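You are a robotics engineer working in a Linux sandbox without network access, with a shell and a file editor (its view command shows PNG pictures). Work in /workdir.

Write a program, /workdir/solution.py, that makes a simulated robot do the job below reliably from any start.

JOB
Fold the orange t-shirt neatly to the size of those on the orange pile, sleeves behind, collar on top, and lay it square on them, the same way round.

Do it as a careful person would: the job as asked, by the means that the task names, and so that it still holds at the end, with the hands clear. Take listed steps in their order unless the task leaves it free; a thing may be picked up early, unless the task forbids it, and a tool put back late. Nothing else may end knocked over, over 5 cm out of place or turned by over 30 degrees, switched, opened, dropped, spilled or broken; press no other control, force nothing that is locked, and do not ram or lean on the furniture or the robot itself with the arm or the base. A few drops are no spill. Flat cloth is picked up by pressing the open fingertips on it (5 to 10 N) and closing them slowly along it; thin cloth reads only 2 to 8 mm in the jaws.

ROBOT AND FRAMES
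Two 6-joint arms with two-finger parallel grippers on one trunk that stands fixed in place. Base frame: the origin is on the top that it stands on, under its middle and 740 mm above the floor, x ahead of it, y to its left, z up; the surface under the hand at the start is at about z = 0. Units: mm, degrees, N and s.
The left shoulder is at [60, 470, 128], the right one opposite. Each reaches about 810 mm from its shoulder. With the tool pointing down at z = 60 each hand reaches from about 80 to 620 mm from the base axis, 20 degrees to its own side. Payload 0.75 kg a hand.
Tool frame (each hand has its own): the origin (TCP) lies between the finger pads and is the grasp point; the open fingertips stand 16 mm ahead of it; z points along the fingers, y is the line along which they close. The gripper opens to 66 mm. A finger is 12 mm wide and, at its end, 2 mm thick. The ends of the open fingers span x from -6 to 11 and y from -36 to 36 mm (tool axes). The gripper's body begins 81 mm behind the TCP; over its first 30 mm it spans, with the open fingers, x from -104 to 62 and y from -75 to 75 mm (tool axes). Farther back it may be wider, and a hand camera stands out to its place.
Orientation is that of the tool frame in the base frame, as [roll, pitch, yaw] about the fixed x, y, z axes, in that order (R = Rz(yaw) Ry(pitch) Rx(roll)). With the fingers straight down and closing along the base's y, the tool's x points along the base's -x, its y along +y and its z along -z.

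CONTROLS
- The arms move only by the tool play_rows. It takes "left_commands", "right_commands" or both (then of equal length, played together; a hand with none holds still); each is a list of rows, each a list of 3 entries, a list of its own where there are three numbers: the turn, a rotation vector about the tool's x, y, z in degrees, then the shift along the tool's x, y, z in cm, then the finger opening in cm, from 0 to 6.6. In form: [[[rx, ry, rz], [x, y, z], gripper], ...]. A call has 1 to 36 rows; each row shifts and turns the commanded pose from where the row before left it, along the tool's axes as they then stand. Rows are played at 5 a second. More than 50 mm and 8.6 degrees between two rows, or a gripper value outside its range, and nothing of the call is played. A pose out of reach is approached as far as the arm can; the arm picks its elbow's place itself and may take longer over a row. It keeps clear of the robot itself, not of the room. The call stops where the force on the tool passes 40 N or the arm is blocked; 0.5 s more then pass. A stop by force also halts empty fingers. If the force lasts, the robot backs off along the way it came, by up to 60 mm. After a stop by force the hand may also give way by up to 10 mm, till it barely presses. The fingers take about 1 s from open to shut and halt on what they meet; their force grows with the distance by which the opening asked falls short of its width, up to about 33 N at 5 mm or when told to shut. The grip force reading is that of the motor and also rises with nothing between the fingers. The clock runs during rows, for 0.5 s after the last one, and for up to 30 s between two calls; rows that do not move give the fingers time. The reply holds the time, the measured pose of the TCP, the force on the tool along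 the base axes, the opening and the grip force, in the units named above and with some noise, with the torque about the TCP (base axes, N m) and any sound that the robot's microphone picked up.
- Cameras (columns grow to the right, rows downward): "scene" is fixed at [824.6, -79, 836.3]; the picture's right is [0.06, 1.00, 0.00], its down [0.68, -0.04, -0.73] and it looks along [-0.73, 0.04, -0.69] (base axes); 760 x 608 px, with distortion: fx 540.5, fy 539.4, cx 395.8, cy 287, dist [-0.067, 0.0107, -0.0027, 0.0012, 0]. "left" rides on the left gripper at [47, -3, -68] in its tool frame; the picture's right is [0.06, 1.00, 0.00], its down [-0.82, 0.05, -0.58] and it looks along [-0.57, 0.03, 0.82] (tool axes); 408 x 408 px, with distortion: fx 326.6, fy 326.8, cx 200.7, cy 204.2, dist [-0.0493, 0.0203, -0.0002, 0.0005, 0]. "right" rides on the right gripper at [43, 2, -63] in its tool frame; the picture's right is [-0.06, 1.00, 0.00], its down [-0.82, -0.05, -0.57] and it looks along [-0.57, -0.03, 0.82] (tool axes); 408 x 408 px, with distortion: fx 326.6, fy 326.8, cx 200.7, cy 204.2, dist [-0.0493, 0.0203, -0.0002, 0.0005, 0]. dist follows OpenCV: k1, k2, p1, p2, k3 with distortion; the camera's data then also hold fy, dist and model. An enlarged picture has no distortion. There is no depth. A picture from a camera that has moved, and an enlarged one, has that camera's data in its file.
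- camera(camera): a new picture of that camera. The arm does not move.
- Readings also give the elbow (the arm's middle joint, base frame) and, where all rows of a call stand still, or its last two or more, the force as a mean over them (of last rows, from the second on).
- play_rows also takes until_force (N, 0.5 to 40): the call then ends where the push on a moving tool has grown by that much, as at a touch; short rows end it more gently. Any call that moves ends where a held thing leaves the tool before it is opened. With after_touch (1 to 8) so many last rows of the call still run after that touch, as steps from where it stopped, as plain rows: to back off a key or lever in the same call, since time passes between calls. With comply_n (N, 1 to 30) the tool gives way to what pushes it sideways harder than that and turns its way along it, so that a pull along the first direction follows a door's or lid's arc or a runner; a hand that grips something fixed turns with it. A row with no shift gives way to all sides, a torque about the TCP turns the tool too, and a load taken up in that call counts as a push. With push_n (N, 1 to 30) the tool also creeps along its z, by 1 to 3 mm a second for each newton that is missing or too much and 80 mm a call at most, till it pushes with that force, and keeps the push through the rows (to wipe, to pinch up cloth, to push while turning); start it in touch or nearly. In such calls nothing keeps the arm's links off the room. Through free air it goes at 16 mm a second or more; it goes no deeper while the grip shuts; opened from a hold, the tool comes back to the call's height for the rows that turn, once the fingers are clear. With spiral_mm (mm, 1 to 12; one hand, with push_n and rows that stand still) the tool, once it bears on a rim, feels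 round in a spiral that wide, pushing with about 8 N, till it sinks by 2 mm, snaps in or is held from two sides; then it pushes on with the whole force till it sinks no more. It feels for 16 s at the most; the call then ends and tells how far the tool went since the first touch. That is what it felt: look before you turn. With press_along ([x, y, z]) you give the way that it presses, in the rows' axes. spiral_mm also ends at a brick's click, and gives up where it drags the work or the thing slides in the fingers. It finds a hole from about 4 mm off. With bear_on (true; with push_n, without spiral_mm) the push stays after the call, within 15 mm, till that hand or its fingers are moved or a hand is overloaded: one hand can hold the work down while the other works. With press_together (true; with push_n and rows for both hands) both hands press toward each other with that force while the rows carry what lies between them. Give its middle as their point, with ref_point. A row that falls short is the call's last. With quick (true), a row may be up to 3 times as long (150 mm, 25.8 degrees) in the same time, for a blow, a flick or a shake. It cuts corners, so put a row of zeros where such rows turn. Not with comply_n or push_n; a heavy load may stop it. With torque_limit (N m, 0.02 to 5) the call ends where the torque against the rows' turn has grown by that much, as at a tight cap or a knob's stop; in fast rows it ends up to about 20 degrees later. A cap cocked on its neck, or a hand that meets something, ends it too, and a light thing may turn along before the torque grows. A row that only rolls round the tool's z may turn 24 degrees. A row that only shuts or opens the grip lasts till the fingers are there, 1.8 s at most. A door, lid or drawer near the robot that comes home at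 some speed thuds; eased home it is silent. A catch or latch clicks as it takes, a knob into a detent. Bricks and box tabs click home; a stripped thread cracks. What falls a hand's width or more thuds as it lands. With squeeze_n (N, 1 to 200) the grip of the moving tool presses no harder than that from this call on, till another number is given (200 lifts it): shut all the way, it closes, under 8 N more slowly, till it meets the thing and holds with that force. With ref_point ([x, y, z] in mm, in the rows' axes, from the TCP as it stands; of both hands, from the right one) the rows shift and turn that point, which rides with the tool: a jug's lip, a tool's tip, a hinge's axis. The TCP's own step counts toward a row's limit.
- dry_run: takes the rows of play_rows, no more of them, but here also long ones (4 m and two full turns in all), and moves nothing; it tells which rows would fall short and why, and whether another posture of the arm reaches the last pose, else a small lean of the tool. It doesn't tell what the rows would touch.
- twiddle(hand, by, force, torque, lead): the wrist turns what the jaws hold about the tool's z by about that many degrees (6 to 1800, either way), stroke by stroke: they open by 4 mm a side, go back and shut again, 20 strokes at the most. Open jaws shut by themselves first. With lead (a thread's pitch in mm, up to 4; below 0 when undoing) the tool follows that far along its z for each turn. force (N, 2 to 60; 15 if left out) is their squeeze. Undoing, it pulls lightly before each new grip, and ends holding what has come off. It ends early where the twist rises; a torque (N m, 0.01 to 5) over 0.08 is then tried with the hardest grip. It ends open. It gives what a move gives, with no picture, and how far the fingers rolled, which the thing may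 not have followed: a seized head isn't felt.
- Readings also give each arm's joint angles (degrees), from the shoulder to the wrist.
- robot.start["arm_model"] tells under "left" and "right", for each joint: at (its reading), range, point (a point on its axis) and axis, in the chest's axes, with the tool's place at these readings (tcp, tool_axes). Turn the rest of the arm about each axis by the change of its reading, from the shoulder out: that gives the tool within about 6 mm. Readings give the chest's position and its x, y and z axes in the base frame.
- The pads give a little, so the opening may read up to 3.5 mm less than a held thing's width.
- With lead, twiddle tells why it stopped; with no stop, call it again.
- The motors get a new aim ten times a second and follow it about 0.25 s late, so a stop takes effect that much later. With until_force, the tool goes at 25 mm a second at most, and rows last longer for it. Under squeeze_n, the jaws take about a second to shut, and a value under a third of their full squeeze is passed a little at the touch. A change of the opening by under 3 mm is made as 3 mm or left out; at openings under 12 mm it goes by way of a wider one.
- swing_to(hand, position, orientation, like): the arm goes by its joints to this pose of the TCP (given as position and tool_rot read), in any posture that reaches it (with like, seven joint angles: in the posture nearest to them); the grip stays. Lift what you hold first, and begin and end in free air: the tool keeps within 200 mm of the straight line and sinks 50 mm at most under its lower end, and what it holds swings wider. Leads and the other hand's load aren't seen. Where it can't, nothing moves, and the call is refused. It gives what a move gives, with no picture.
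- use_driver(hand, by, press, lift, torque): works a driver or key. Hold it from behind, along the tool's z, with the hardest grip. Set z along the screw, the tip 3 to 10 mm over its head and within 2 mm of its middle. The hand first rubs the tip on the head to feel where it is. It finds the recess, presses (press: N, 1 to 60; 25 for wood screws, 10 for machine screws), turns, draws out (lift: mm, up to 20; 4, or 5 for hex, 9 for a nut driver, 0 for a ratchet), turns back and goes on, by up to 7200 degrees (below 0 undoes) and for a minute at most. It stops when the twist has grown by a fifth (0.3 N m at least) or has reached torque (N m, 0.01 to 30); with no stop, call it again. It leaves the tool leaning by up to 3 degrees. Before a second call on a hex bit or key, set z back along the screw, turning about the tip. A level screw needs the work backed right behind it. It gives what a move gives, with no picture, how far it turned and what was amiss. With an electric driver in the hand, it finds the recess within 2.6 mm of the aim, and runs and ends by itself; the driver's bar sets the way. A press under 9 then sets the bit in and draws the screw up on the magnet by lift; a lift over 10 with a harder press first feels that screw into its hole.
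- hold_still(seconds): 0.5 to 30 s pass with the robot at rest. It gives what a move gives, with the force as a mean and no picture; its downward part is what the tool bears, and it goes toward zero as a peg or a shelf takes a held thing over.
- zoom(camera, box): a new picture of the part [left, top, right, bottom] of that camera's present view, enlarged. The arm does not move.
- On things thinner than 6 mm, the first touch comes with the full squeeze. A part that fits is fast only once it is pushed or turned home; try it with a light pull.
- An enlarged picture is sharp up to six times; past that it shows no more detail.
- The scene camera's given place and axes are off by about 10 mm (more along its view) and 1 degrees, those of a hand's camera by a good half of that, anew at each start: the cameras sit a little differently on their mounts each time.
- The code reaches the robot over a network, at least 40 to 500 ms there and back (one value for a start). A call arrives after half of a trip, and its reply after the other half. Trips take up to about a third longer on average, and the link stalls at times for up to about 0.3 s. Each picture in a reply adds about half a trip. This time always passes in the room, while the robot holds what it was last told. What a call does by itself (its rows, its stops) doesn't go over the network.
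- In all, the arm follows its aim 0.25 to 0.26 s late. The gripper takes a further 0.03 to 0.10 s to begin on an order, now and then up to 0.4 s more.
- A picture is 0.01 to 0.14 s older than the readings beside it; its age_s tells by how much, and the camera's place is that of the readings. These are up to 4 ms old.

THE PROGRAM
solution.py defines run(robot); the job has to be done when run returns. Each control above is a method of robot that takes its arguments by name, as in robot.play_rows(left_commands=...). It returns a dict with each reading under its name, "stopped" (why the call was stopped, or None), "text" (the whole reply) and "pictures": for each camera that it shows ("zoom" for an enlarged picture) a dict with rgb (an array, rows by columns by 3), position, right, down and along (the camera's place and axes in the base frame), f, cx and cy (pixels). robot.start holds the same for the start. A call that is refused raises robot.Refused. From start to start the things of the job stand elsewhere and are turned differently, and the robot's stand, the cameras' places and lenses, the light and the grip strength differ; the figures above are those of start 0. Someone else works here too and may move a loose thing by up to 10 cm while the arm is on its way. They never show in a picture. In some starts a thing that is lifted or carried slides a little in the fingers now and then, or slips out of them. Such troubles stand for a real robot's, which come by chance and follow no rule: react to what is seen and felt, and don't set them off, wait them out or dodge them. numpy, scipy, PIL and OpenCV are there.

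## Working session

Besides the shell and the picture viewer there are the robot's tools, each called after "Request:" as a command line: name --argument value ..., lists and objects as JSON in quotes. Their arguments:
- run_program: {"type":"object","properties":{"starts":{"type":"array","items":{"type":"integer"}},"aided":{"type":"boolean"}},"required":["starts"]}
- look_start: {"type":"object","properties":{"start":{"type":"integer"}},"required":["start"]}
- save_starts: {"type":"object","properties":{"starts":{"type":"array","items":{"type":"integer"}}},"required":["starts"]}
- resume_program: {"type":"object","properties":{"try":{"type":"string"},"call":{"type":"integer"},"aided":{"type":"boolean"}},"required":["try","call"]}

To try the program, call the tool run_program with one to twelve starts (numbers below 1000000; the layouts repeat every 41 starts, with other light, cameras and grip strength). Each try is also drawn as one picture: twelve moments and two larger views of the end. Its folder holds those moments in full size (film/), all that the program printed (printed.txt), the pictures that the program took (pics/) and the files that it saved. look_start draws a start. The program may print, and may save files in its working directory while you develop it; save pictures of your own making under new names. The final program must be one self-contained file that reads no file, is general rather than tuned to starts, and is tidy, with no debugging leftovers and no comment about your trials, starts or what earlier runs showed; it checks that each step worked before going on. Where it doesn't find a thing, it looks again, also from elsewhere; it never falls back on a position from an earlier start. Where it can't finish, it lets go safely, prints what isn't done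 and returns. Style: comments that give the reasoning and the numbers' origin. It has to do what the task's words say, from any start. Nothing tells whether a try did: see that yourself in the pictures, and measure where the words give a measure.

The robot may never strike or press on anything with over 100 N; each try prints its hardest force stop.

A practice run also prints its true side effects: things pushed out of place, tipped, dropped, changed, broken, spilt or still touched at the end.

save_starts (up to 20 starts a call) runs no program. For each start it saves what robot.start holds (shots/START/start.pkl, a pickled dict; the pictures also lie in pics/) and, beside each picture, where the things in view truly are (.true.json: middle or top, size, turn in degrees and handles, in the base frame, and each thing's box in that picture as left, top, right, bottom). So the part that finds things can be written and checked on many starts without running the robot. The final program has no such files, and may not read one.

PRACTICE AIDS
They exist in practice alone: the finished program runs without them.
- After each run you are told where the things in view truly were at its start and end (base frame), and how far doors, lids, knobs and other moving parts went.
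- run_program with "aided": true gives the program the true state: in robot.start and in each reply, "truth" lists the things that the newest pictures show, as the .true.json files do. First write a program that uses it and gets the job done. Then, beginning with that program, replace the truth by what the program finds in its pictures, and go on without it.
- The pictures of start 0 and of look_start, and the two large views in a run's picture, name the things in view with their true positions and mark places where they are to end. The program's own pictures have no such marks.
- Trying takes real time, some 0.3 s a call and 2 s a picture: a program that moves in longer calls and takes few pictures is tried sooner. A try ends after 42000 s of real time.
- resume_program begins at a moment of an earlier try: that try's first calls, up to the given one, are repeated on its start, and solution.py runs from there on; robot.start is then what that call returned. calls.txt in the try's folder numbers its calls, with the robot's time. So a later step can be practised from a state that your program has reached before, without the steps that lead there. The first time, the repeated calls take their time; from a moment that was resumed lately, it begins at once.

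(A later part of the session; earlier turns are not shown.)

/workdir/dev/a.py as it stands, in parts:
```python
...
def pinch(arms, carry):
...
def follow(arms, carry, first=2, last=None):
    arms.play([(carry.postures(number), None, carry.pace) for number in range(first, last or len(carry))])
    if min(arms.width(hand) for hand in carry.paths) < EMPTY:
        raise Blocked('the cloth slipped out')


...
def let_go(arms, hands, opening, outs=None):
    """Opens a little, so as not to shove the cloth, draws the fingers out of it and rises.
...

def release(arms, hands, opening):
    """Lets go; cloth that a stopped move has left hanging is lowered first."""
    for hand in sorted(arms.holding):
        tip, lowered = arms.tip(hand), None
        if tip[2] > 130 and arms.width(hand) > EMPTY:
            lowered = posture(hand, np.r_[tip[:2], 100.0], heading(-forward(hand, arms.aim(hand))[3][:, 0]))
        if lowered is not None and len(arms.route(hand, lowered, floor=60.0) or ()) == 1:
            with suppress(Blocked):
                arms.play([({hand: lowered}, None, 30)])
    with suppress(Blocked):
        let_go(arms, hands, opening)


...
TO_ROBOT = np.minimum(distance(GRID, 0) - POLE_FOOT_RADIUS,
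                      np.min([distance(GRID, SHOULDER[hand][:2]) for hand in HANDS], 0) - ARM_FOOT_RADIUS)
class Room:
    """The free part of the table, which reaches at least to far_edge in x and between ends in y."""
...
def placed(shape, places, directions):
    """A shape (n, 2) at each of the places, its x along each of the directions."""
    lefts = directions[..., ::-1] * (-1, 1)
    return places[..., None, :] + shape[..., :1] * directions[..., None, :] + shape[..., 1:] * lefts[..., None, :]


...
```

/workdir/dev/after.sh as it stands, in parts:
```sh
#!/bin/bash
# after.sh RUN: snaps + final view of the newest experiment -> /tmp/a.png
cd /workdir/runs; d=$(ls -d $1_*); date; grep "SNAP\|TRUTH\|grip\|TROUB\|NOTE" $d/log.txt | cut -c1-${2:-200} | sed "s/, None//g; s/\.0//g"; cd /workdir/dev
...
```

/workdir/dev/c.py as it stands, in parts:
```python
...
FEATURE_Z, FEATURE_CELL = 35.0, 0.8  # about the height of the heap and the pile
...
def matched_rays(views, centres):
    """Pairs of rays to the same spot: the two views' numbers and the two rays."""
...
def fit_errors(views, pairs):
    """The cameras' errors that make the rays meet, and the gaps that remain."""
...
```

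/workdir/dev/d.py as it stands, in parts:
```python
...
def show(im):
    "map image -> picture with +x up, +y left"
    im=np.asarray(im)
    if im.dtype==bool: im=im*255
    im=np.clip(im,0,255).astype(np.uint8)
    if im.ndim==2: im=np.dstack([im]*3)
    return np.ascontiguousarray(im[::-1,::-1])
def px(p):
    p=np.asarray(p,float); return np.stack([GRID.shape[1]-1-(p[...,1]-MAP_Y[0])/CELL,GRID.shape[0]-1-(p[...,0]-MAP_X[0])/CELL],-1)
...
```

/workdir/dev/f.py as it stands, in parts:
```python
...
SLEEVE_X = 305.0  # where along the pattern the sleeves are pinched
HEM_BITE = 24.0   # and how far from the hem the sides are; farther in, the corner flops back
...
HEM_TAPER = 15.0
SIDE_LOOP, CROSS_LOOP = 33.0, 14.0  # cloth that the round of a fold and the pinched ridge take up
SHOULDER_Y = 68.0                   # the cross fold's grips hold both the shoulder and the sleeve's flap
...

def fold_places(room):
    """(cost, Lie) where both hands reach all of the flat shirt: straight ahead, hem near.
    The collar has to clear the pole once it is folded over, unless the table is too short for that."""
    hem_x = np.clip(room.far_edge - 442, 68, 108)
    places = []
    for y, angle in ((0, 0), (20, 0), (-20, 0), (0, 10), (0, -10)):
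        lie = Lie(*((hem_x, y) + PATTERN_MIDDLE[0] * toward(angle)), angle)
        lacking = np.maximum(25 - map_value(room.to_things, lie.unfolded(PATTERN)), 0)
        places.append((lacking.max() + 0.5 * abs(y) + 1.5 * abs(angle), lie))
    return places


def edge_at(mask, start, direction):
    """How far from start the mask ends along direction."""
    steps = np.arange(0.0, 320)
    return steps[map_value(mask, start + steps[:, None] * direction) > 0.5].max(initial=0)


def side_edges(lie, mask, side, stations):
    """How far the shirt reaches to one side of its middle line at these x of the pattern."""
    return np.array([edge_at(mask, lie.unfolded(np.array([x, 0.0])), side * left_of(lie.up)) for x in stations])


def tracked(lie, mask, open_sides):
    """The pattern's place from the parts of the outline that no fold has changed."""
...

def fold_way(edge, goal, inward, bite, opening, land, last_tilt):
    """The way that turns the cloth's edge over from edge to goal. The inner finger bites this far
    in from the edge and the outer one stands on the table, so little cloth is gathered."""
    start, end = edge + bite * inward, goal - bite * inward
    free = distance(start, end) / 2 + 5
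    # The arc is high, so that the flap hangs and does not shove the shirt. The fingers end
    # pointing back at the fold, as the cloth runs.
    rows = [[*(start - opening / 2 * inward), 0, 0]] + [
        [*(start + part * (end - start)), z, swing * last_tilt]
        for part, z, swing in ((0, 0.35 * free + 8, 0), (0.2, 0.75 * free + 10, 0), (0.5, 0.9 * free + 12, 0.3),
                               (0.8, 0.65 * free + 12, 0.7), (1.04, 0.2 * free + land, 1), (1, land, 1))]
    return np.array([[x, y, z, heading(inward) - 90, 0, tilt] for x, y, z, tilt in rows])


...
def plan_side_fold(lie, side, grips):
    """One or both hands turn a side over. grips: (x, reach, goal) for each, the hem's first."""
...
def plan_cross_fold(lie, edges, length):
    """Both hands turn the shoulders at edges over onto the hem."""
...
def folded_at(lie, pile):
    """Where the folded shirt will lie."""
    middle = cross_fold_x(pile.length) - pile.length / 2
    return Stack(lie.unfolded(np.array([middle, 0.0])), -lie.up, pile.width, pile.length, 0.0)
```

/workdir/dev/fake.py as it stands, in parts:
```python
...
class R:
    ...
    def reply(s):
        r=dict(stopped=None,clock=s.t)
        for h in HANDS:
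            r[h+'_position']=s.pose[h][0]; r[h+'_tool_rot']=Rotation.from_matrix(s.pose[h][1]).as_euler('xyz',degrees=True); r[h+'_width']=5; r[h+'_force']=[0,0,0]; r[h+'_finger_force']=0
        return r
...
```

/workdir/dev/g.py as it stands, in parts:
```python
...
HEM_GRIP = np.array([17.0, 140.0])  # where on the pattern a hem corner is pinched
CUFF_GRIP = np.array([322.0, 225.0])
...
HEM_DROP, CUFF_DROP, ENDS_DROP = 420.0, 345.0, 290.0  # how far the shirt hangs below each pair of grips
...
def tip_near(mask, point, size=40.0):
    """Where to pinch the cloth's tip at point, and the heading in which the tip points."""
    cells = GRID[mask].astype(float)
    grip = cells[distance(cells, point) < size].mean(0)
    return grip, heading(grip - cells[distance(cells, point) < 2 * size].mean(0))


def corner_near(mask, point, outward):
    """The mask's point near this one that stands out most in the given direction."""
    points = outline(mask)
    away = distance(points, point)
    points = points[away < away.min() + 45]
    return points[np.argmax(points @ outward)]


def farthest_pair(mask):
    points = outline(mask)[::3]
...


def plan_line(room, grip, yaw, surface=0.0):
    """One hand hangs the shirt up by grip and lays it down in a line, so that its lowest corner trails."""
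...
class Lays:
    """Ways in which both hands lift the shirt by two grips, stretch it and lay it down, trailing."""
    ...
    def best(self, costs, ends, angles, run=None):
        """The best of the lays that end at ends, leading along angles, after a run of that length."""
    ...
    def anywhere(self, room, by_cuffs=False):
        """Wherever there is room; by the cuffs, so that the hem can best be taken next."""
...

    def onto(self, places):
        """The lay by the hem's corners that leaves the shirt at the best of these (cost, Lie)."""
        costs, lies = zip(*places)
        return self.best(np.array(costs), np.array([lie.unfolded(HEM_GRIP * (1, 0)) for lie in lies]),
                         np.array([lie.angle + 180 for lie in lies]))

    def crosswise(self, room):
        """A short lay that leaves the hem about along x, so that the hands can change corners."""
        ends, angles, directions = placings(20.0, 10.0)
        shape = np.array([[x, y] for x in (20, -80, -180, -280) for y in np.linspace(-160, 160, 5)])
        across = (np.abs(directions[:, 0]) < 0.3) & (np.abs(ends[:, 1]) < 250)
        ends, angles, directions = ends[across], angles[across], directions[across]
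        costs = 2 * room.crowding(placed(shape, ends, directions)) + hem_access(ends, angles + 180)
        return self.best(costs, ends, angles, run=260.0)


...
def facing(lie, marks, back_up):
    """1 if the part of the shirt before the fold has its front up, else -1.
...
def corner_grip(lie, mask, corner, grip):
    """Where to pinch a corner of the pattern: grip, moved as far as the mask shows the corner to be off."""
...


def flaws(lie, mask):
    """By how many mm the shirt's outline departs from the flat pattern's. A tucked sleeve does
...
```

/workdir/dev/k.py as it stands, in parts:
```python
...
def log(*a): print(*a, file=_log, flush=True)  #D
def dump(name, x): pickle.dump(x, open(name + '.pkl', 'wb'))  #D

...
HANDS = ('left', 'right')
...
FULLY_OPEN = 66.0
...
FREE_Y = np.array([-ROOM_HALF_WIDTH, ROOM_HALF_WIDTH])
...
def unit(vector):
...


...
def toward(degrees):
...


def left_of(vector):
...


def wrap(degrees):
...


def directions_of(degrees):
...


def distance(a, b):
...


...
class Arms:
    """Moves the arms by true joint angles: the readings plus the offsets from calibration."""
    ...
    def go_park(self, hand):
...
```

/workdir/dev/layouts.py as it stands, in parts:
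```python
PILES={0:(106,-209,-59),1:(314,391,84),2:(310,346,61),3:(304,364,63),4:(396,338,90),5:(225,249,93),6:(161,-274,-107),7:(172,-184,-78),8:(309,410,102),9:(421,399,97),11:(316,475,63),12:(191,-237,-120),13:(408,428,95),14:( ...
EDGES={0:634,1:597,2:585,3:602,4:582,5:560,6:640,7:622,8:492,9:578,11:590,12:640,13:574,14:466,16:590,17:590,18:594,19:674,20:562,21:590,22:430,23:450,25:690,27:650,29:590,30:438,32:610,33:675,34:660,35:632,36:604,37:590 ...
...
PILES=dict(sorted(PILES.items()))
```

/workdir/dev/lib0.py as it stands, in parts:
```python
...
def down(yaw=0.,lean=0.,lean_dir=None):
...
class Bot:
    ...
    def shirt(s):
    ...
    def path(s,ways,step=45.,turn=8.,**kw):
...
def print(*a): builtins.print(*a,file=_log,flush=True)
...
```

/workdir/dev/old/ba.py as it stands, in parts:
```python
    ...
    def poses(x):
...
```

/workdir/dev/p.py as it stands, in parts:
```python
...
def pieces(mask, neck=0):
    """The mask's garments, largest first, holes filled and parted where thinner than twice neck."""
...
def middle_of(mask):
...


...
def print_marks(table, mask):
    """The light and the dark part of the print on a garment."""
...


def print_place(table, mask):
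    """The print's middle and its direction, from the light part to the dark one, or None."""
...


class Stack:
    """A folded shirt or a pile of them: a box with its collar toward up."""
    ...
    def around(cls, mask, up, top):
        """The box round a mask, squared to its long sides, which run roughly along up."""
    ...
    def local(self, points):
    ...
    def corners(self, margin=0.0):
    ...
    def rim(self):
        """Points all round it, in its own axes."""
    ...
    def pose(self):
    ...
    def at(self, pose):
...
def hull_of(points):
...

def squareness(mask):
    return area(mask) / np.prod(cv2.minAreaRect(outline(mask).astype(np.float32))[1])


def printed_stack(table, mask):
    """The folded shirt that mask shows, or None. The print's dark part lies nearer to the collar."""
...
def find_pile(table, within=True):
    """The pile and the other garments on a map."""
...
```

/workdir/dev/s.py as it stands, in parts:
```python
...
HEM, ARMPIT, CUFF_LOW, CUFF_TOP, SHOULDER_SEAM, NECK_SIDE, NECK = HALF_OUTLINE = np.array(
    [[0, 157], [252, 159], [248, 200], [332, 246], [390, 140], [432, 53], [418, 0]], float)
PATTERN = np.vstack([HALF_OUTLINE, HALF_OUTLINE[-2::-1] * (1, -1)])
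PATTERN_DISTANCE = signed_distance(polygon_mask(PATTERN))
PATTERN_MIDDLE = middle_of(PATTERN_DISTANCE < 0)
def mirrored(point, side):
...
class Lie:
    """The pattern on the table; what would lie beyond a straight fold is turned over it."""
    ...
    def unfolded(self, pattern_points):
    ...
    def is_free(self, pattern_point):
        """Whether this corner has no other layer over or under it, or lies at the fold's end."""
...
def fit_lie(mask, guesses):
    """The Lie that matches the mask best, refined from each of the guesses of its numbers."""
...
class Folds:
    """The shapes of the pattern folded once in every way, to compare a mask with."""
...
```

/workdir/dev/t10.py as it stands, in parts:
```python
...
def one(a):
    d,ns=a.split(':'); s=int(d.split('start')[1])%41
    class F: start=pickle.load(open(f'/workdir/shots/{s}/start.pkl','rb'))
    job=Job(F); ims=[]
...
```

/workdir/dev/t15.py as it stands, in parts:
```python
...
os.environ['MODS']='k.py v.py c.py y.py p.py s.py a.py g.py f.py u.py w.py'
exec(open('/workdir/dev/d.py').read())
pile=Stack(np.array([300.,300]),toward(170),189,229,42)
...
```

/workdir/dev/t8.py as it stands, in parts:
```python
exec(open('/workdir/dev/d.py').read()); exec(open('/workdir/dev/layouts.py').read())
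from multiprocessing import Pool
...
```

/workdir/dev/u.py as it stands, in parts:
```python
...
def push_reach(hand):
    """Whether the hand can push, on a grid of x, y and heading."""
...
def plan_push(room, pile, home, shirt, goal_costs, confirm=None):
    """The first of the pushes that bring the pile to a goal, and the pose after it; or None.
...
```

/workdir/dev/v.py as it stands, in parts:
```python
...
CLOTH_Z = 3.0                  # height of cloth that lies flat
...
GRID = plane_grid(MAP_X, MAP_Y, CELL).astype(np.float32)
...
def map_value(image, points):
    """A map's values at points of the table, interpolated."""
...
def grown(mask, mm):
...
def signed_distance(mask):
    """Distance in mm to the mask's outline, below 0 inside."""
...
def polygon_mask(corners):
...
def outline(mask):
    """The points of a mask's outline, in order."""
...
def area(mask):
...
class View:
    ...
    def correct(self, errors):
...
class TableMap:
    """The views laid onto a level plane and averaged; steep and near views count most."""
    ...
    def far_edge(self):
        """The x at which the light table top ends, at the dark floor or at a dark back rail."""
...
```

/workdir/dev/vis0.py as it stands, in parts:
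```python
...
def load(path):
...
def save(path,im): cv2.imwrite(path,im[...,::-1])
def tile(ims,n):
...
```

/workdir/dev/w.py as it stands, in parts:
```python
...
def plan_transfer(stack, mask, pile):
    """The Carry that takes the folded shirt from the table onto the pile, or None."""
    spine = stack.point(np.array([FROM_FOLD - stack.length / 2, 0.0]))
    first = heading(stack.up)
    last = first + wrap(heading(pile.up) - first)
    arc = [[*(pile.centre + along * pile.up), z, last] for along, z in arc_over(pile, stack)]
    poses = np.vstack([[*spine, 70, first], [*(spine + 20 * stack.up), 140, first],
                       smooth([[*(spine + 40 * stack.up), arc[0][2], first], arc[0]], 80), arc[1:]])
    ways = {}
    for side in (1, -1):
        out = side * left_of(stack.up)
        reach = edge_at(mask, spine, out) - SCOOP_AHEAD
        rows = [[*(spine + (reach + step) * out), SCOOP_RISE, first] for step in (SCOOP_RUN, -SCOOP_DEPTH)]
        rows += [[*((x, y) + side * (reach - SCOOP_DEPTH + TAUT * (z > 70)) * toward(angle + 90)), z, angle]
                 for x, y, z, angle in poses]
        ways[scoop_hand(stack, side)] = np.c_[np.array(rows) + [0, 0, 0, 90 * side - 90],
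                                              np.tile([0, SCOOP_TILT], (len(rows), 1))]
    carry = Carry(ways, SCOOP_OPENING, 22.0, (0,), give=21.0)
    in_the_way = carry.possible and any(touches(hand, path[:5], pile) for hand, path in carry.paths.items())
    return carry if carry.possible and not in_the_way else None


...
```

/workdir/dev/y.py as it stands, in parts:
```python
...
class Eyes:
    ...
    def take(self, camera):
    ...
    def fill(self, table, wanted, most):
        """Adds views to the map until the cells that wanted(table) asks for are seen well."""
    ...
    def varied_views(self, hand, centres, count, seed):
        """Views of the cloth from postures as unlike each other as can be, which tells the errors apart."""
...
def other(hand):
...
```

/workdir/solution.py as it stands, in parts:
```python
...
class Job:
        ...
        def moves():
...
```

```bash
cd /workdir/dev; sed -i 's/give=21.0/give=26.0/' w.py; sed -i 's/np.clip(room.far_edge - 442, 68, 108)/np.clip(room.far_edge - 442, 78, 122)/' f.py
cat > m.py <<'E'


# ---------------------------------------------------------------------------
# The job
# ---------------------------------------------------------------------------

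PILE_TOP = 42.0
FOLDED_Z, FOLDED_TOP = 15.0, 55.0  # the height of a folded shirt's outline, and of its top
FLAT_ENOUGH = 24.0                 # mm of flaws that the folds hide
HOME_MM, HOME_DEGREES = 20.0, 9.0  # the pile is back in its place; well inside what the job allows
PILE_Y_SPARE = 300.0               # a pile is not kept nearer to a wall than this


class GiveUp(Exception):
    """The job cannot be finished."""


class Misfolded(Exception):
    """The shirt has to be spread anew."""


class Job:
    def __init__(self, robot):
        self.arms = Arms(robot)
        self.eyes = Eyes(robot, self.arms)
        self.folds = Folds()
        self.pile = self.room = self.far_edge = None
        self.home = None               # where the pile lay before it was first pushed
        self.ends = FREE_Y.copy()      # how far the table is known to reach in y
        self.table = self.mask = None  # the newest map of the shirt, and where it covers the table
        self.grips_left = 40
        self.looks = 0  #D

    # --- Finding things

    def survey(self):
        """A map of all the table in front of the robot."""
        x, y = GRID[..., 0], GRID[..., 1]
        front = (x > 0) & (x < 700) & (np.abs(y) < 520) & (TO_ROBOT > 30)
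        self.park()
        table = TableMap([self.eyes.take('scene')], z=FEATURE_Z)
        return self.eyes.fill(table, lambda seen: front | grown(seen.orange, 30), 8)

    def calibrate(self):
        table = self.survey()
        centres = [middle_of(mask) for mask in pieces(table.orange, neck=35)]
        views = list(table.views)
        for hand in HANDS:
            self.arms.go_park(other(hand))
            views += self.eyes.varied_views(hand, centres, 9, 0)
        pairs = matched_rays(views, centres)
        errors, gaps = fit_errors(views, pairs)
        log('calibrated', len(gaps), np.median(gaps), errors)  #D
        self.eyes.errors = errors
        self.arms.offset = {hand: errors[hand][:6] for hand in HANDS}
        views = [view.correct(errors) for view in views]
        pile, others = find_pile(TableMap(views, z=FEATURE_Z))
        self.far_edge = TableMap(views, z=0.0).far_edge()
        pile.top = PILE_TOP
        self.set_pile(pile)
        return outline(others[0])

    def set_pile(self, pile):
        if self.home is None:
            self.ends = np.percentile(np.r_[self.ends, pile.corners(margin=10)[:, 1]], [0, 100])
            FREE_Y[:] = np.percentile(np.r_[FREE_Y, pile.centre[1] + np.sign(pile.centre[1]) * PILE_Y_SPARE], [0, 100])
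        self.pile, self.room = pile, Room(pile, self.far_edge, self.ends)
        log('pile', pile.pose, '%.0f x %.0f' % (pile.width, pile.length), 'edge', self.far_edge, self.true_pile())  #D

    def true_pile(self):  #D
        return [np.array([*t['centre'][:2], wrap(t['yaw'] + 90.0)]) for t in self.arms.reply.get('truth', []) if 'folded' in t['name']]  #D

    def see_stack(self, expected, z):
        """The map and the mask of the stack that is nearest to where it is expected."""
        near = polygon_mask(expected.corners(margin=30))
        off_shirt = ~grown(self.mask, 8)
        self.park()
        table = TableMap(z=z)
        for region in (near, self.room.to_edge > 0):
            self.eyes.fill(table, lambda seen: (region | grown(seen.orange & off_shirt, 20)) & (TO_ROBOT > 20), 4)
            found = [mask for mask in pieces(table.orange & off_shirt, neck=35) if squareness(mask) > 0.7]
            if found:
                self.note('pile', table, centre=expected.centre)  #D
                return table, min(found, key=lambda mask: distance(middle_of(mask), expected.centre))
        raise GiveUp('the pile is not to be seen')

    def measure_pile(self, expected):
        """Finds the pile anew, from straight above."""
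        table, mask = self.see_stack(expected, expected.top * 0.75)
        shown = print_place(table, mask)
        seen = Stack.around(mask, shown[1] if shown else expected.up, expected.top)
        log('  seen', seen.pose, '%.0f x %.0f' % (seen.width, seen.length), 'expected', expected.pose)  #D
        self.set_pile(seen if self.home is None else expected.at(seen.pose))

    def park(self):
        for hand in HANDS:
            self.arms.go_park(hand)

    def note(self, tag, table, **more):  #D
        self.looks += 1  #D
        dump('look%02d' % self.looks, dict(views=[v.__dict__ for v in table.views], pile=self.pile.__dict__, home=self.home and self.home.__dict__, ends=self.ends, free=FREE_Y, edge=self.far_edge, errors=self.eyes.errors, truth=self.arms.reply.get('truth'), commanded=self.arms.commanded, clock=self.arms.reply['clock'], marks=getattr(self, 'marks', []), tag=tag, z=table.z, **more))  #D
        log('LOOK', self.looks, tag, len(table.views), 't', self.arms.reply['clock'], time.strftime('%H:%M'), [(t['centre'], t.get('top_z'), t.get('lies_open')) for t in self.arms.reply.get('truth', []) if 'neck' in t])  #D

    def look(self, expected, z=CLOTH_Z):
        """Maps the shirt, which is expected round these points of the table."""
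        near = grown(hull_of(expected), 20)
        off_pile = ~polygon_mask(self.pile.corners(margin=14))
        free = (self.room.to_things > 10) & (self.room.to_edge > -40)
        self.park()
        table = TableMap(z=z, pile=self.pile)
        for region in (near, free):
            self.eyes.fill(table, lambda seen: free & (region | grown(seen.orange & off_pile, 30)), 6)
            if found := pieces(table.orange & off_pile):
                self.table, self.mask = table, found[0]
                self.note(getattr(self, 'tag', ''), table)  #D
                return
        raise GiveUp('the shirt is not to be seen')

    # --- Handling

    def attempt(self, moves, carry):
        """Runs moves, which grip, carry and let go; lets go whatever happens. Tells whether all went as planned."""
        self.grips_left -= 1
        if self.grips_left < 0:
            raise GiveUp('too many tries')
        log('CARRY', self.tag, '%.2f' % carry.strain, {h: (w[0, :4], w[-1, :4]) for h, w in carry.ways.items()})  #D
        self.marks = [w[i, :2] for w in carry.ways.values() for i in (0, -1)]  #D
        try:
            moves(self.arms, carry)
            return True
        except Blocked as trouble:
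            log('BLOCKED', trouble)  #D
            release(self.arms, list(carry.paths), min(carry.opening - 16, 40))
            return False

    def carry_out(self, carry, z=CLOTH_Z):
        """Pinches, carries, lets go and looks."""
        done = self.attempt(pinch_and_carry, carry)
        self.look(carry.footprint if done and carry.footprint is not None else outline(self.mask), z)
        return done

    # --- The pile

    def slide_pile(self, arrived, goal_costs, confirm=None, most=10):
        """Pushes the pile, and looks after each push, until arrived(pile). Tells whether it did."""
        for _ in range(most):
            if arrived(self.pile):
                return True
            if self.home is None:
                self.measure_pile(self.pile)
                self.home = self.pile
            t0 = time.time()  #D
            planned = plan_push(self.room, self.pile, self.home, box_round(self.mask), goal_costs, confirm)
            log('PUSH', planned and planned[1], planned and list(planned[0].paths), '%.1f s' % (time.time() - t0))  #D
            if planned is None:
                return False
            try:
                push(self.arms, planned[0])
            except Blocked as trouble:
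                log('BLOCKED', trouble)  #D
                release(self.arms, list(planned[0].paths), FULLY_OPEN)
            self.measure_pile(self.pile.at(planned[1]))
        return arrived(self.pile)

    def make_room(self):
        """Slides the pile off the place where the shirt is to lie flat."""
        to_shirt = signed_distance(hull_of(fold_place(self.room).unfolded(PATTERN)))

        def gaps(poses):
            return map_value(to_shirt, placed(self.pile.rim(), poses[..., :2], directions_of(poses[..., 2]))).min(-1)

        def goal_costs(poses):
            return np.where(gaps(poses) > 42, distance(poses[:, :2], self.home.centre) / 300, np.inf)

        self.slide_pile(lambda pile: gaps(pile.pose) > 14, goal_costs, most=6)

    def return_pile(self):
        def misses(poses):
            return np.maximum(distance(poses[..., :2], self.home.centre) / HOME_MM,
                              np.abs(wrap(poses[..., 2] - self.home.pose[2])) / HOME_DEGREES)

        return self.home is None or self.slide_pile(lambda pile: misses(pile.pose) < 1,
                                                    lambda poses: np.where(misses(poses) < 0.8, misses(poses), np.inf), most=14)

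    # --- Spreading

    def spread(self):
        """Lays the shirt out until it is flat, front down and where it can be folded. Returns how it lies."""
        last, kinds = None, []
        while True:
            self.make_room()
            marks = [middle_of(mark) if area(mark) > least else None
                     for mark, least in zip(print_marks(self.table, self.mask), (400, 150))]
            kind = kinds[-1] if kinds else None
            if kind == 'hem':
                place = fold_place(self.room)
                flat = tracked(fit_lie(self.mask, [[*place.origin, place.angle]]), self.mask, (1, -1))
                log('  flat? flaws %.0f' % flaws(flat, self.mask), flat.unfolded(np.zeros(2)), flat.angle, marks)  #D
                if marks[0] is not None:
                    last.side = -last.side
                elif flaws(flat, self.mask) < FLAT_ENOUGH:
                    return flat
            # What has been tried again and again is left out, so that the shirt gets hung up anew.
            worn = {each for each, most in (('hem', 3), ('across', 3), ('cuffs', 3), ('ends', 4), ('missed', 3))
                    if kinds.count(each) >= most}
            carry = None
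            if not worn:
                lie = self.folds.lie(self.mask)
                front = facing(lie, marks, kind == 'cuffs' or kind in ('hem', 'across'))
                log('  area %.0f match %.2f front %d marks %s' % (area(self.mask) / 1000, lie.match, front, marks))  #D
                if kind in ('hem', 'across'):
                    carry = self.lay_by_hem(self.hem_again(last), last.side)
                if not carry and lie.match > 0.84:
                    carry = self.lay_by_fit(lie, front)
                if not carry and kinds:
                    carry = self.lay_by_ends()
            if not carry:
                carry, kinds = self.hang(last if kind == 'hang' else None), []
            self.tag = carry.kind  #D
            kinds.append(carry.kind if self.carry_out(carry) else 'missed')
            last = carry

    def hem_again(self, last):
        """The grips at the hem's corners, which the last lay has left on top and in front; None if they are not there."""
        grips = []
        for released, opposite in zip(last.released, last.released[::-1]):
            outward = unit(last.direction + unit(released - opposite))
            corner = corner_near(self.mask, released + 24 * outward, outward)
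            if distance(corner, released) > 70:
                return None
            grips.append(corner - 24 * outward)
        return grips

    def lay_by_hem(self, grips, side):
        """side: toward which side of the grips' line the hands must lead for the front to end down."""
        if grips is None:
            return None
        lays = Lays(grips, 2 * HEM_GRIP[1] + 6, HEM_DROP, (side,))
        return named('hem', lays.onto(fold_place(self.room))) or named('across', lays.crosswise(self.room))

    def lay_by_fit(self, lie, front):
        """The hem's corners make the shirt flat; the cuffs, or a corner and the far cuff, bring them out."""
        def grips(*corners):
            if all(lie.is_free(mirrored(corner, side)) for corner, _, side in corners):
                return [corner_grip(lie, self.mask, mirrored(corner, side), mirrored(grip, side)) for corner, grip, side in corners]
            return None

        carry = self.lay_by_hem(grips((HEM, HEM_GRIP, 1), (HEM, HEM_GRIP, -1)), front)
        # On a shirt that is nearly flat the cuffs lie tucked under.
        if area(self.mask) > 0.8 * area(PATTERN_DISTANCE < 0):
            return carry
        if not carry and (cuffs := grips((CUFF_TOP, CUFF_GRIP, 1), (CUFF_TOP, CUFF_GRIP, -1))):
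            carry = named('cuffs', Lays(cuffs, 2 * CUFF_GRIP[1], CUFF_DROP, (-front,)).anywhere(self.room, by_cuffs=True))
        for side in (1, -1):
            if not carry and (ends := grips((HEM, HEM_GRIP, side), (CUFF_TOP, CUFF_GRIP, -side))):
                carry = named('ends', Lays(ends, 480.0, ENDS_DROP).anywhere(self.room))
        return carry

    def lay_by_ends(self):
        """Laid in a line, the shirt has a hem corner at one end and the far cuff at the other."""
        ends = farthest_pair(self.mask)
        if distance(*ends) < 455 or area(self.mask) > 0.8 * area(PATTERN_DISTANCE < 0):
            return None
        grips = [tip_near(self.mask, end)[0] for end in ends]
        apart_now = distance(*grips)
        return named('ends', Lays(grips, max(min(apart_now + 35, 485), apart_now + 5), ENDS_DROP).anywhere(self.room))

    def hang(self, last):
        """Hangs the shirt up by what stands out most; after such a lay that is the end that trailed."""
        points = outline(self.mask)[::4]
        away_from = next(iter(last.ways.values()))[-1, :2] if last else middle_of(self.mask)
        tried = []
        for point in points[np.argsort(-distance(points, away_from))]:
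            if all(distance(point, earlier) > 50 for earlier in tried):
                tried.append(point)
                if carry := plan_line(self.room, *tip_near(self.mask, point)):
                    return named('hang', carry)
        raise GiveUp('the shirt is out of reach')

    # --- Folding

    def fold_side(self, lie, side, open_sides, shift):
        """Folds one side onto the back, shift farther out than usual. Returns the Lie, which may have moved."""
        def line_at(x):
            return self.pile.width / 2 + SIDE_SPARE + shift - HEM_TAPER * (SLEEVE_X - x) / (SLEEVE_X - HEM_BITE)

        for _ in range(5):
            corner = lie.unfolded(np.array([120.0, side * min(side_edges(lie, self.mask, side, [120])[0] - 25, 130)]))
            hem_x = 120 - edge_at(self.mask, corner, -lie.up) + HEM_BITE
            stations = np.r_[np.arange(hem_x - 12, 235, 12), np.arange(245.0, 385, 12)]
            over = side_edges(lie, self.mask, side, stations) - line_at(stations) - np.where(stations < 150, 8, 0)
            log('  side', side, 'hem_x %.0f' % hem_x, lie.unfolded(np.zeros(2)), '%.1f' % lie.angle, 'over', over.round())  #D
            grips = []
            for part, usual in ((stations < 240, hem_x), (stations > 240, SLEEVE_X)):
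                if over[part].max() > STICKS_OUT:
                    x = usual if np.interp(usual, stations, over) > 0.6 * over[part].max() else stations[part][over[part].argmax()]
                    reach = side_edges(lie, self.mask, side, [x])[0]
                    # A small flap springs back unless it is taken well over.
                    grips.append((x, reach, min(2 * line_at(x) + SIDE_LOOP - max(reach, HEM[1] * (reach > 130)), reach - 65)))
            if not grips:
                return lie
            carry = plan_side_fold(lie, side, grips) or plan_side_fold(lie, side, grips[-1:])
            if carry is None:
                break
            self.tag = 'side%+d' % side  #D
            log('  grips', np.array(grips))  #D
            self.carry_out(carry)
            lie = tracked(lie, self.mask, open_sides)
        raise Misfolded

    def fold(self, lie):
        """Folds both sides onto the back and the collar's half over the hem. Returns the folded shirt."""
        # A fold draws the shirt toward its side, so the side that is nearer to the middle goes first.
        first = -1 if lie.unfolded(np.zeros(2))[1] > 0 else 1
        lie = self.fold_side(lie, first, (-first,), 0.0)
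        narrow = self.pile.width / 2 + SIDE_SPARE - side_edges(lie, self.mask, first, [250, 300, 350]).mean()
        lie = self.fold_side(lie, -first, (), np.clip(0.7 * narrow, -10, 10))
        for _ in range(3):
            lie = along_strip(lie, self.mask)
            feet = [lie.unfolded(np.array([200.0, side * SHOULDER_Y])) for side in (1, -1)]
            lengths = [edge_at(self.mask, foot, lie.up) for foot in feet]
            log('  shoulders', lengths, lie.unfolded(np.zeros(2)), lie.angle, [side_edges(lie, self.mask, s, [50, 120, 190, 250, 300, 350, 390]) for s in (1, -1)])  #D
            carry = min(lengths) > 185 and plan_cross_fold(
                lie, [foot + length * lie.up for foot, length in zip(feet, lengths)], self.pile.length)
            if not carry:
                break
            self.tag = 'cross'  #D
            carry.footprint = folded_at(lie, self.pile).corners()
            if self.carry_out(carry, FOLDED_Z):
                return self.folded_shirt()
        raise Misfolded

    def folded_shirt(self):
        stack = printed_stack(self.table, self.mask)
        if stack is None:
            raise Misfolded
        sticks_out = (np.abs(stack.local(outline(self.mask))) - (stack.length / 2, stack.width / 2)).max()
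        log('  folded %.0f x %.0f sticks %.0f square %.2f' % (stack.width, stack.length, sticks_out, squareness(self.mask)), stack.pose, 'print', stack.local(print_place(self.table, self.mask)[0]))  #D
        stack.top = FOLDED_TOP
        return stack

    # --- Onto the pile

    def put_on_pile(self, stack):
        def planned(pile):
            return plan_transfer(stack, self.mask, pile)

        self.measure_pile(self.pile)
        if not self.slide_pile(planned, partial(despite_errors, partial(transfer_costs, stack, self.pile)), planned):
            raise GiveUp('the pile cannot be brought within reach')
        self.tag = 'transfer'  #D
        if not self.attempt(transfer, planned(self.pile)):
            raise Misfolded
        self.mask = np.zeros_like(self.mask)
        under = self.pile
        self.pile = self.pile.at(self.pile.pose)
        self.pile.top += FOLDED_TOP
        self.home = self.home or under
        self.measure_pile(self.pile)
        log('  LAID off', under.local(self.pile.centre), '%.1f' % wrap(self.pile.pose[2] - under.pose[2]))  #D

    def run(self):
        self.look(self.calibrate())
        try:
            self.put_on_pile(self.fold(self.spread()))
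        except Misfolded:
            log('MISFOLDED')  #D
        finally:
            log('  HOME', self.return_pile(), self.home and self.home.pose, self.pile.pose)  #D


SIDE_SPARE = 4.0
STICKS_OUT = 14.0


def named(kind, carry):
    if carry:
        carry.kind = kind
    return carry


def run(robot):
    job = Job(robot)
    job.grips_left = 14  #D
    try:
        job.run()
    except GiveUp as reason:
        log('GIVE UP', reason)  #D
        print('Not done:', reason)
    job.park()
E
python - <<'E'
f=open('f.py').read()
i=f.index("def fold_places"); j=f.index("def edge_at")
f=f[:i]+'''def fold_place(room):
    """Where both hands reach all of the flat shirt: straight ahead, hem near. The collar keeps
    on the table, and the hem far enough from the pole for the collar to be folded over it."""
    return Lie(np.clip(room.far_edge - NECK_SIDE[0] - 10, 78, 122) + PATTERN_MIDDLE[0], 0.0, 0.0)


'''+f[j:]
f=f.replace('''def fold_way(''','''def along_strip(lie, mask):
    """The Lie moved onto the middle line of the strip that the side folds have left."""
    stations = np.arange(130.0, 380, 20)
    middles = (side_edges(lie, mask, 1, stations) - side_edges(lie, mask, -1, stations)) / 2
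    slope, offset = np.polyfit(stations - PATTERN_MIDDLE[0], middles, 1)
    return Lie(*(lie.origin + offset * left_of(lie.up)), lie.angle + np.degrees(np.arctan(slope)))


def fold_way(''')
open('f.py','w').write(f)
g=open('g.py').read()
i=g.index("    def onto"); j=g.index("    def crosswise")
g=g[:i]+'''    def onto(self, lie):
        """The lay by the hem's corners that leaves the shirt lying so."""
        return self.best(np.zeros(1), lie.unfolded(HEM_GRIP[None] * (1, 0)), np.array([lie.angle + 180]))

'''+g[j:]
open('g.py','w').write(g)
a=open('a.py').read()
a=a.replace('''def release(''','''def pinch_and_carry(arms, carry):
    pinch(arms, carry)
    follow(arms, carry)
    let_go(arms, list(carry.paths), carry.opening - 16)


def release(''')
open('a.py','w').write(a)
p=open('p.py').read()
p=p.replace('''def squareness(''','''def box_round(mask, top=75.0):
    """The smallest box round a garment, as high as a heap; None for an empty mask."""
    if not mask.any():
        return None
    centre, (length, width), angle = cv2.minAreaRect(outline(mask).astype(np.float32))
    return Stack(np.array(centre), toward(angle), width, length, top)


def squareness(''')
open('p.py','w').write(p)
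E
cat > t16.py <<'E'
# offline pile logistics on all layouts, with push errors
import os,json
os.environ['MODS']='k.py v.py c.py y.py p.py s.py a.py g.py f.py u.py w.py m.py'
exec(open('/workdir/dev/d.py').read())
exec(open('/workdir/dev/layouts.py').read())
from multiprocessing import Pool
def one(s):
    global push
    push_reach.cache_clear(); FREE_Y[:]=[-535,535]; rng=np.random.default_rng(s)
    class F: start=pickle.load(open(f'/workdir/shots/{s}/start.pkl','rb'))
    job=Job.__new__(Job); job.arms=Arms(F); job.home=None; job.ends=FREE_Y.copy(); job.far_edge=EDGES[s]
    x,y,a=PILES[s]; job.set_pile(Stack(np.array([x,y],float),toward(a+90.),184,226,42.))
    T=json.load(open(f'/workdir/shots/{s}/pics/000_scene.true.json'))['things']
    heap=[t for t in T if 'neck' in t][0]; job.mask=grown(hull_of(np.array(heap['corners'])[:,:2]),12); heapmask=job.mask
    im=np.full(GRID.shape[:2]+(3,),255,np.uint8); im[TO_ROBOT<0]=0; im[job.room.to_edge<0]=200; im[job.mask]=(255,200,150); im=show(im)
    trail=[]; col=[(0,160,0)]
    def fake_push(arms,c):
        (h,w),=c.ways.items(); cv2.polylines(im,[np.int32(px(w[:,:2]))],False,col[0],3); trail.append(h[0])
    push=fake_push
    def measure(e):
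        d=distance(e.centre,job.pile.centre)
        job.set_pile(e.at(e.pose+rng.normal(size=3)*np.array([1,1,.3])*(3+d*.05)*(d>0)))
        cv2.polylines(im,[np.int32(px(job.pile.corners()))],True,col[0],1)
    job.measure_pile=measure; t=time.time()
    cv2.polylines(im,[np.int32(px(job.pile.corners()))],True,(0,0,0),3)
    job.make_room(); trail.append('|')
    job.mask=hull_of(np.array([[200,-330],[200,200],[350,200],[350,-330]])*[1,np.sign(y)]); job.make_room(); trail.append('|')
    st=folded_at(fold_place(job.room),job.pile); st.top=55; st.length=233; job.mask=polygon_mask(st.corners())
    cv2.polylines(im,[np.int32(px(st.corners()))],True,(255,120,0),2); col[0]=(0,0,255)
    planned=lambda pile: plan_transfer(st,job.mask,pile)
    ok=job.slide_pile(planned, partial(despite_errors, partial(transfer_costs, st, job.pile)), planned); trail.append('|' if ok else 'X')
    stop=job.pile.pose.round()
    job.mask=np.zeros_like(job.mask); job.pile=job.pile.at(job.pile.pose); job.pile.top=97; col[0]=(255,0,0)
    trail.append('' if job.return_pile() else 'X')
    txt='%d %s'%(s,''.join(trail)); print(txt,stop,'%.0fs'%(time.time()-t),flush=True)
    im=cv2.resize(im[40:460,20:700],None,fx=.39,fy=.39,interpolation=cv2.INTER_AREA); cv2.putText(im,txt,(3,12),0,.45,(200,0,200),1)
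    return im
save('/tmp/a.png',tile(Pool(2).map(one,[int(a) for a in sys.argv[1:]] or list(PILES),1),6))
E
rm -f /tmp/log.txt; time OMP_NUM_THREADS=1 python t16.py 0 11 14 27
```

```text
0 rrrr||XX [ 318. -417.   -5.] 3s
14 ||X [243. 215. 177.] 2s
27 rr||XX [ 377. -399.   10.] 4s
11 ||lllXllrlllll [ 397.  175. -139.] 12s
real	0m12.155s
user	0m18.143s
sys	0m2.452s
```

```bash
cd /workdir/dev; rm -f /tmp/log.txt; OMP_NUM_THREADS=1 python t16.py 11; cut -c1-220 /tmp/log.txt; rm -f /tmp/log.txt; OMP_NUM_THREADS=1 python t16.py 0; cut -c1-220 /tmp/log.txt;  sed -i 's/fx=.39,fy=.39/fx=FX,fy=FX/; s/^from multiprocessing import Pool/from multiprocessing import Pool\nFX=.39 if len(sys.argv)>7 or len(sys.argv)==1 else .75/; s/,1),6))/,1),6 if FX<.5 else 3))/' t16.py; OMP_NUM_THREADS=1 python t16.py 0 11 14 27 5 2
```

```text
11 ||lllXllrlllll [ 397.  175. -139.] 12s
pile [316. 475. 153.] 184 x 226 edge 590 []
pile [316. 475. 153.] 184 x 226 edge 590 []
  route [[316.0, 475.0, 153.0], [335.0, 519.0, 166.0], [412.0, 183.0, 216.0], [456.0, 57.0, 178.0]]
PUSH [334.8 518.5 166.2] ['left'] 1.0 s
pile [332.1 516.9 165.4] 184 x 226 edge 590 []
  route [[332.0, 517.0, 165.0], [412.0, 183.0, 216.0], [456.0, 57.0, 178.0]]
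PUSH [412.3 183.1 216. ] ['left'] 0.3 s
pile [ 423.8  182.  -139.5] 184 x 226 edge 590 []
  route [[424.0, 182.0, -140.0], [404.0, 168.0, -139.0], [456.0, 57.0, 178.0]]
PUSH [ 404.5  168.  -139. ] ['left'] 0.3 s
pile [ 396.7  174.6 -139.1] 184 x 226 edge 590 []
PUSH None None 0.3 s
  route [[397.0, 175.0, -139.0], [300.0, 108.0, 220.0], [258.0, 264.0, -196.0], [316.0, 475.0, 153.0]]
PUSH [300.1 107.8 219.9] ['left'] 1.5 s
pile [ 306.2  106.6 -141.1] 184 x 226 edge 590 []
  route [[306.0, 107.0, -141.0], [352.0, 34.0, 214.0], [290.0, 203.0, 186.0], [316.0, 475.0, 153.0]]
PUSH [352.2  34.2 213.8] ['left'] 1.4 s
pile [ 355.6   40.3 -146.7] 184 x 226 edge 590 []
  route [[356.0, 40.0, -147.0], [290.0, 203.0, 186.0], [316.0, 475.0, 153.0]]
PUSH [290.2 202.6 186.2] ['right'] 1.3 s
pile [ 288.4  210.7 -176.9] 184 x 226 edge 590 []
  route [[288.0, 211.0, -177.0], [316.0, 475.0, 153.0]]
PUSH [316. 475. 153.] ['left'] 1.3 s
pile [291.3 481.4 149.7] 184 x 226 edge 590 []
  route [[291.0, 481.0, 150.0], [311.0, 522.0, 157.0], [259.0, 378.0, 160.0], [316.0, 475.0, 153.0]]
PUSH [311.3 521.9 157.4] ['left'] 1.0 s
pile [301.2 517.6 156.7] 184 x 226 edge 590 []
  route [[301.0, 518.0, 157.0], [290.0, 479.0, 165.0], [297.0, 504.0, 172.0], [280.0, 358.0, 169.0], [316.0, 475.0, 153.0]]
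PUSH [290.4 479.1 164.7] ['left'] 1.0 s
pile [284.4 471.7 164.8] 184 x 226 edge 590 []
  route [[284.0, 472.0, 165.0], [276.0, 382.0, 171.0], [303.0, 471.0, 158.0]]
PUSH [275.6 382.  171.1] ['left'] 0.9 s
pile [282.3 380.2 169.4] 184 x 226 edge 590 []
  route [[282.0, 380.0, 169.0], [317.0, 481.0, 155.0]]
PUSH [316.6 481.  155.3] ['left'] 1.1 s
pile [319.8 487.  154.6] 184 x 226 edge 590 []
0 rrrr||XX [ 318. -417.   -5.] 3s
pile [ 106. -209.   31.] 184 x 226 edge 634 []
pile [ 106. -209.   31.] 184 x 226 edge 634 []
  route [[106.0, -209.0, 31.0], [178.0, -181.0, 21.0], [88.0, -199.0, 1.0], [413.0, -233.0, 344.0], [372.0, -387.0, 344.0]]
PUSH [ 177.7 -180.8   21.3] ['right'] 1.0 s
pile [ 178.4 -184.5   22.1] 184 x 226 edge 634 []
  route [[178.0, -185.0, 22.0], [107.0, -209.0, 18.0], [391.0, -181.0, 1.0], [372.0, -387.0, 344.0]]
PUSH [ 107.3 -209.3   17.8] ['right'] 0.3 s
pile [ 116.1 -202.9   16.4] 184 x 226 edge 634 []
  route [[116.0, -203.0, 16.0], [413.0, -233.0, 344.0], [372.0, -387.0, 344.0]]
PUSH [ 412.6 -232.9  343.5] ['right'] 0.3 s
pile [ 389.9 -244.1  -16.2] 184 x 226 edge 634 []
  route [[390.0, -244.0, -16.0], [345.0, -415.0, -0.0]]
PUSH [ 345.  -414.8   -0.4] ['right'] 0.4 s
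pile [ 317.5 -417.4   -4.8] 184 x 226 edge 634 []
PUSH None None 0.3 s
PUSH None None 1.1 s
0 rrrr||XX [ 318. -417.   -5.] 3s
14 ||X [243. 215. 177.] 2s
27 rr||XX [ 377. -399.   10.] 4s
11 ||lllXllrlllll [ 397.  175. -139.] 11s
5 ll||XX [ 329.  379. -164.] 3s
2 l||Xl [320. 416. 164.] 2s
```

View /tmp/a.png

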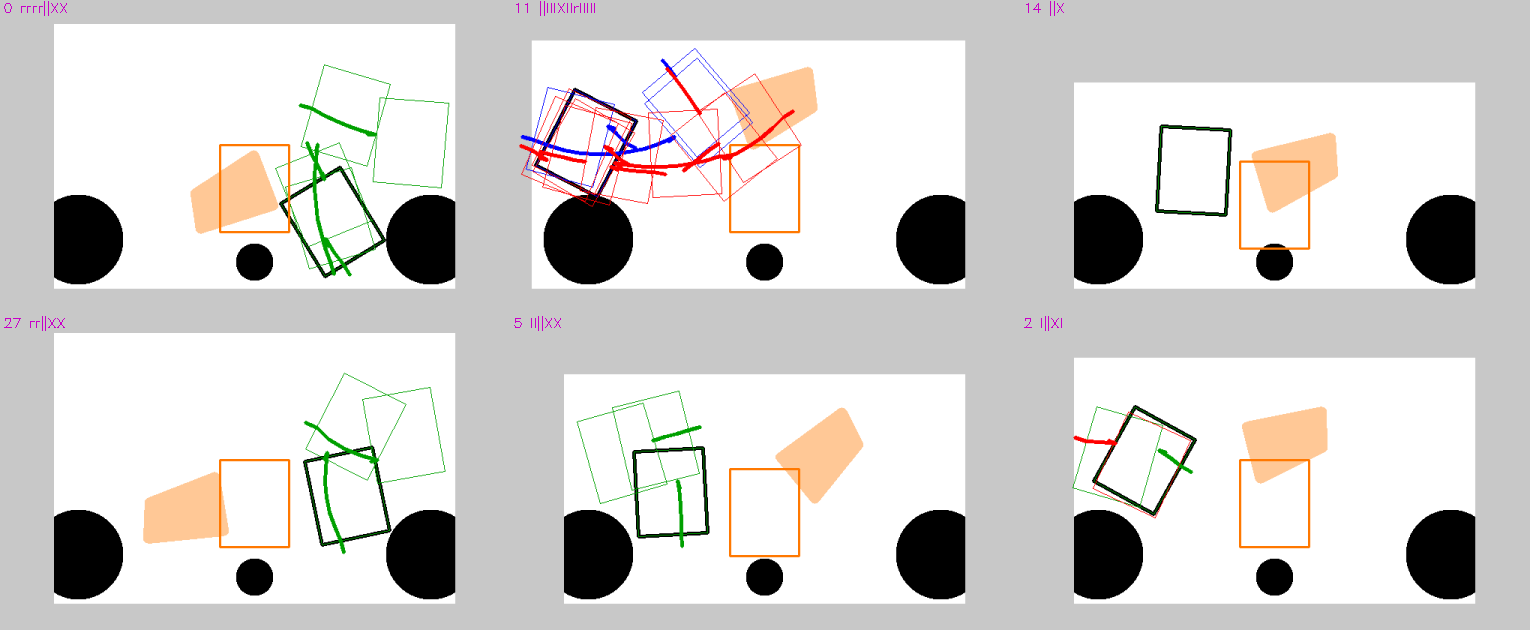

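```bash
cd /workdir/dev; python - <<'E'
import sys,cv2,numpy as np
sys.path.insert(0,'.')
from vis0 import tile,save
ims=[]
for s in (0,6,7,12,19,25,26,27,33,34,35,38,39,14,22,5):
    im=cv2.imread(f'/workdir/shots/{s}/pics/000_scene.png')[:,:,::-1]
    im=cv2.resize(im,None,fx=.52,fy=.52,interpolation=cv2.INTER_AREA).copy(); cv2.putText(im,str(s),(3,16),0,.6,(255,0,0),2); ims.append(im)
save('/tmp/a.png',tile(ims,4))
E
ls ../runs/018_start26 ../runs/008_start0
```

```text
../runs/008_start0:
calls.txt
film
film.png
log.txt
pics
printed.txt
solution.py
views.pkl

../runs/018_start26:
calls.txt
film
film.png
layout.pkl
log.txt
pics
printed.txt
solution.py
views.pkl
```

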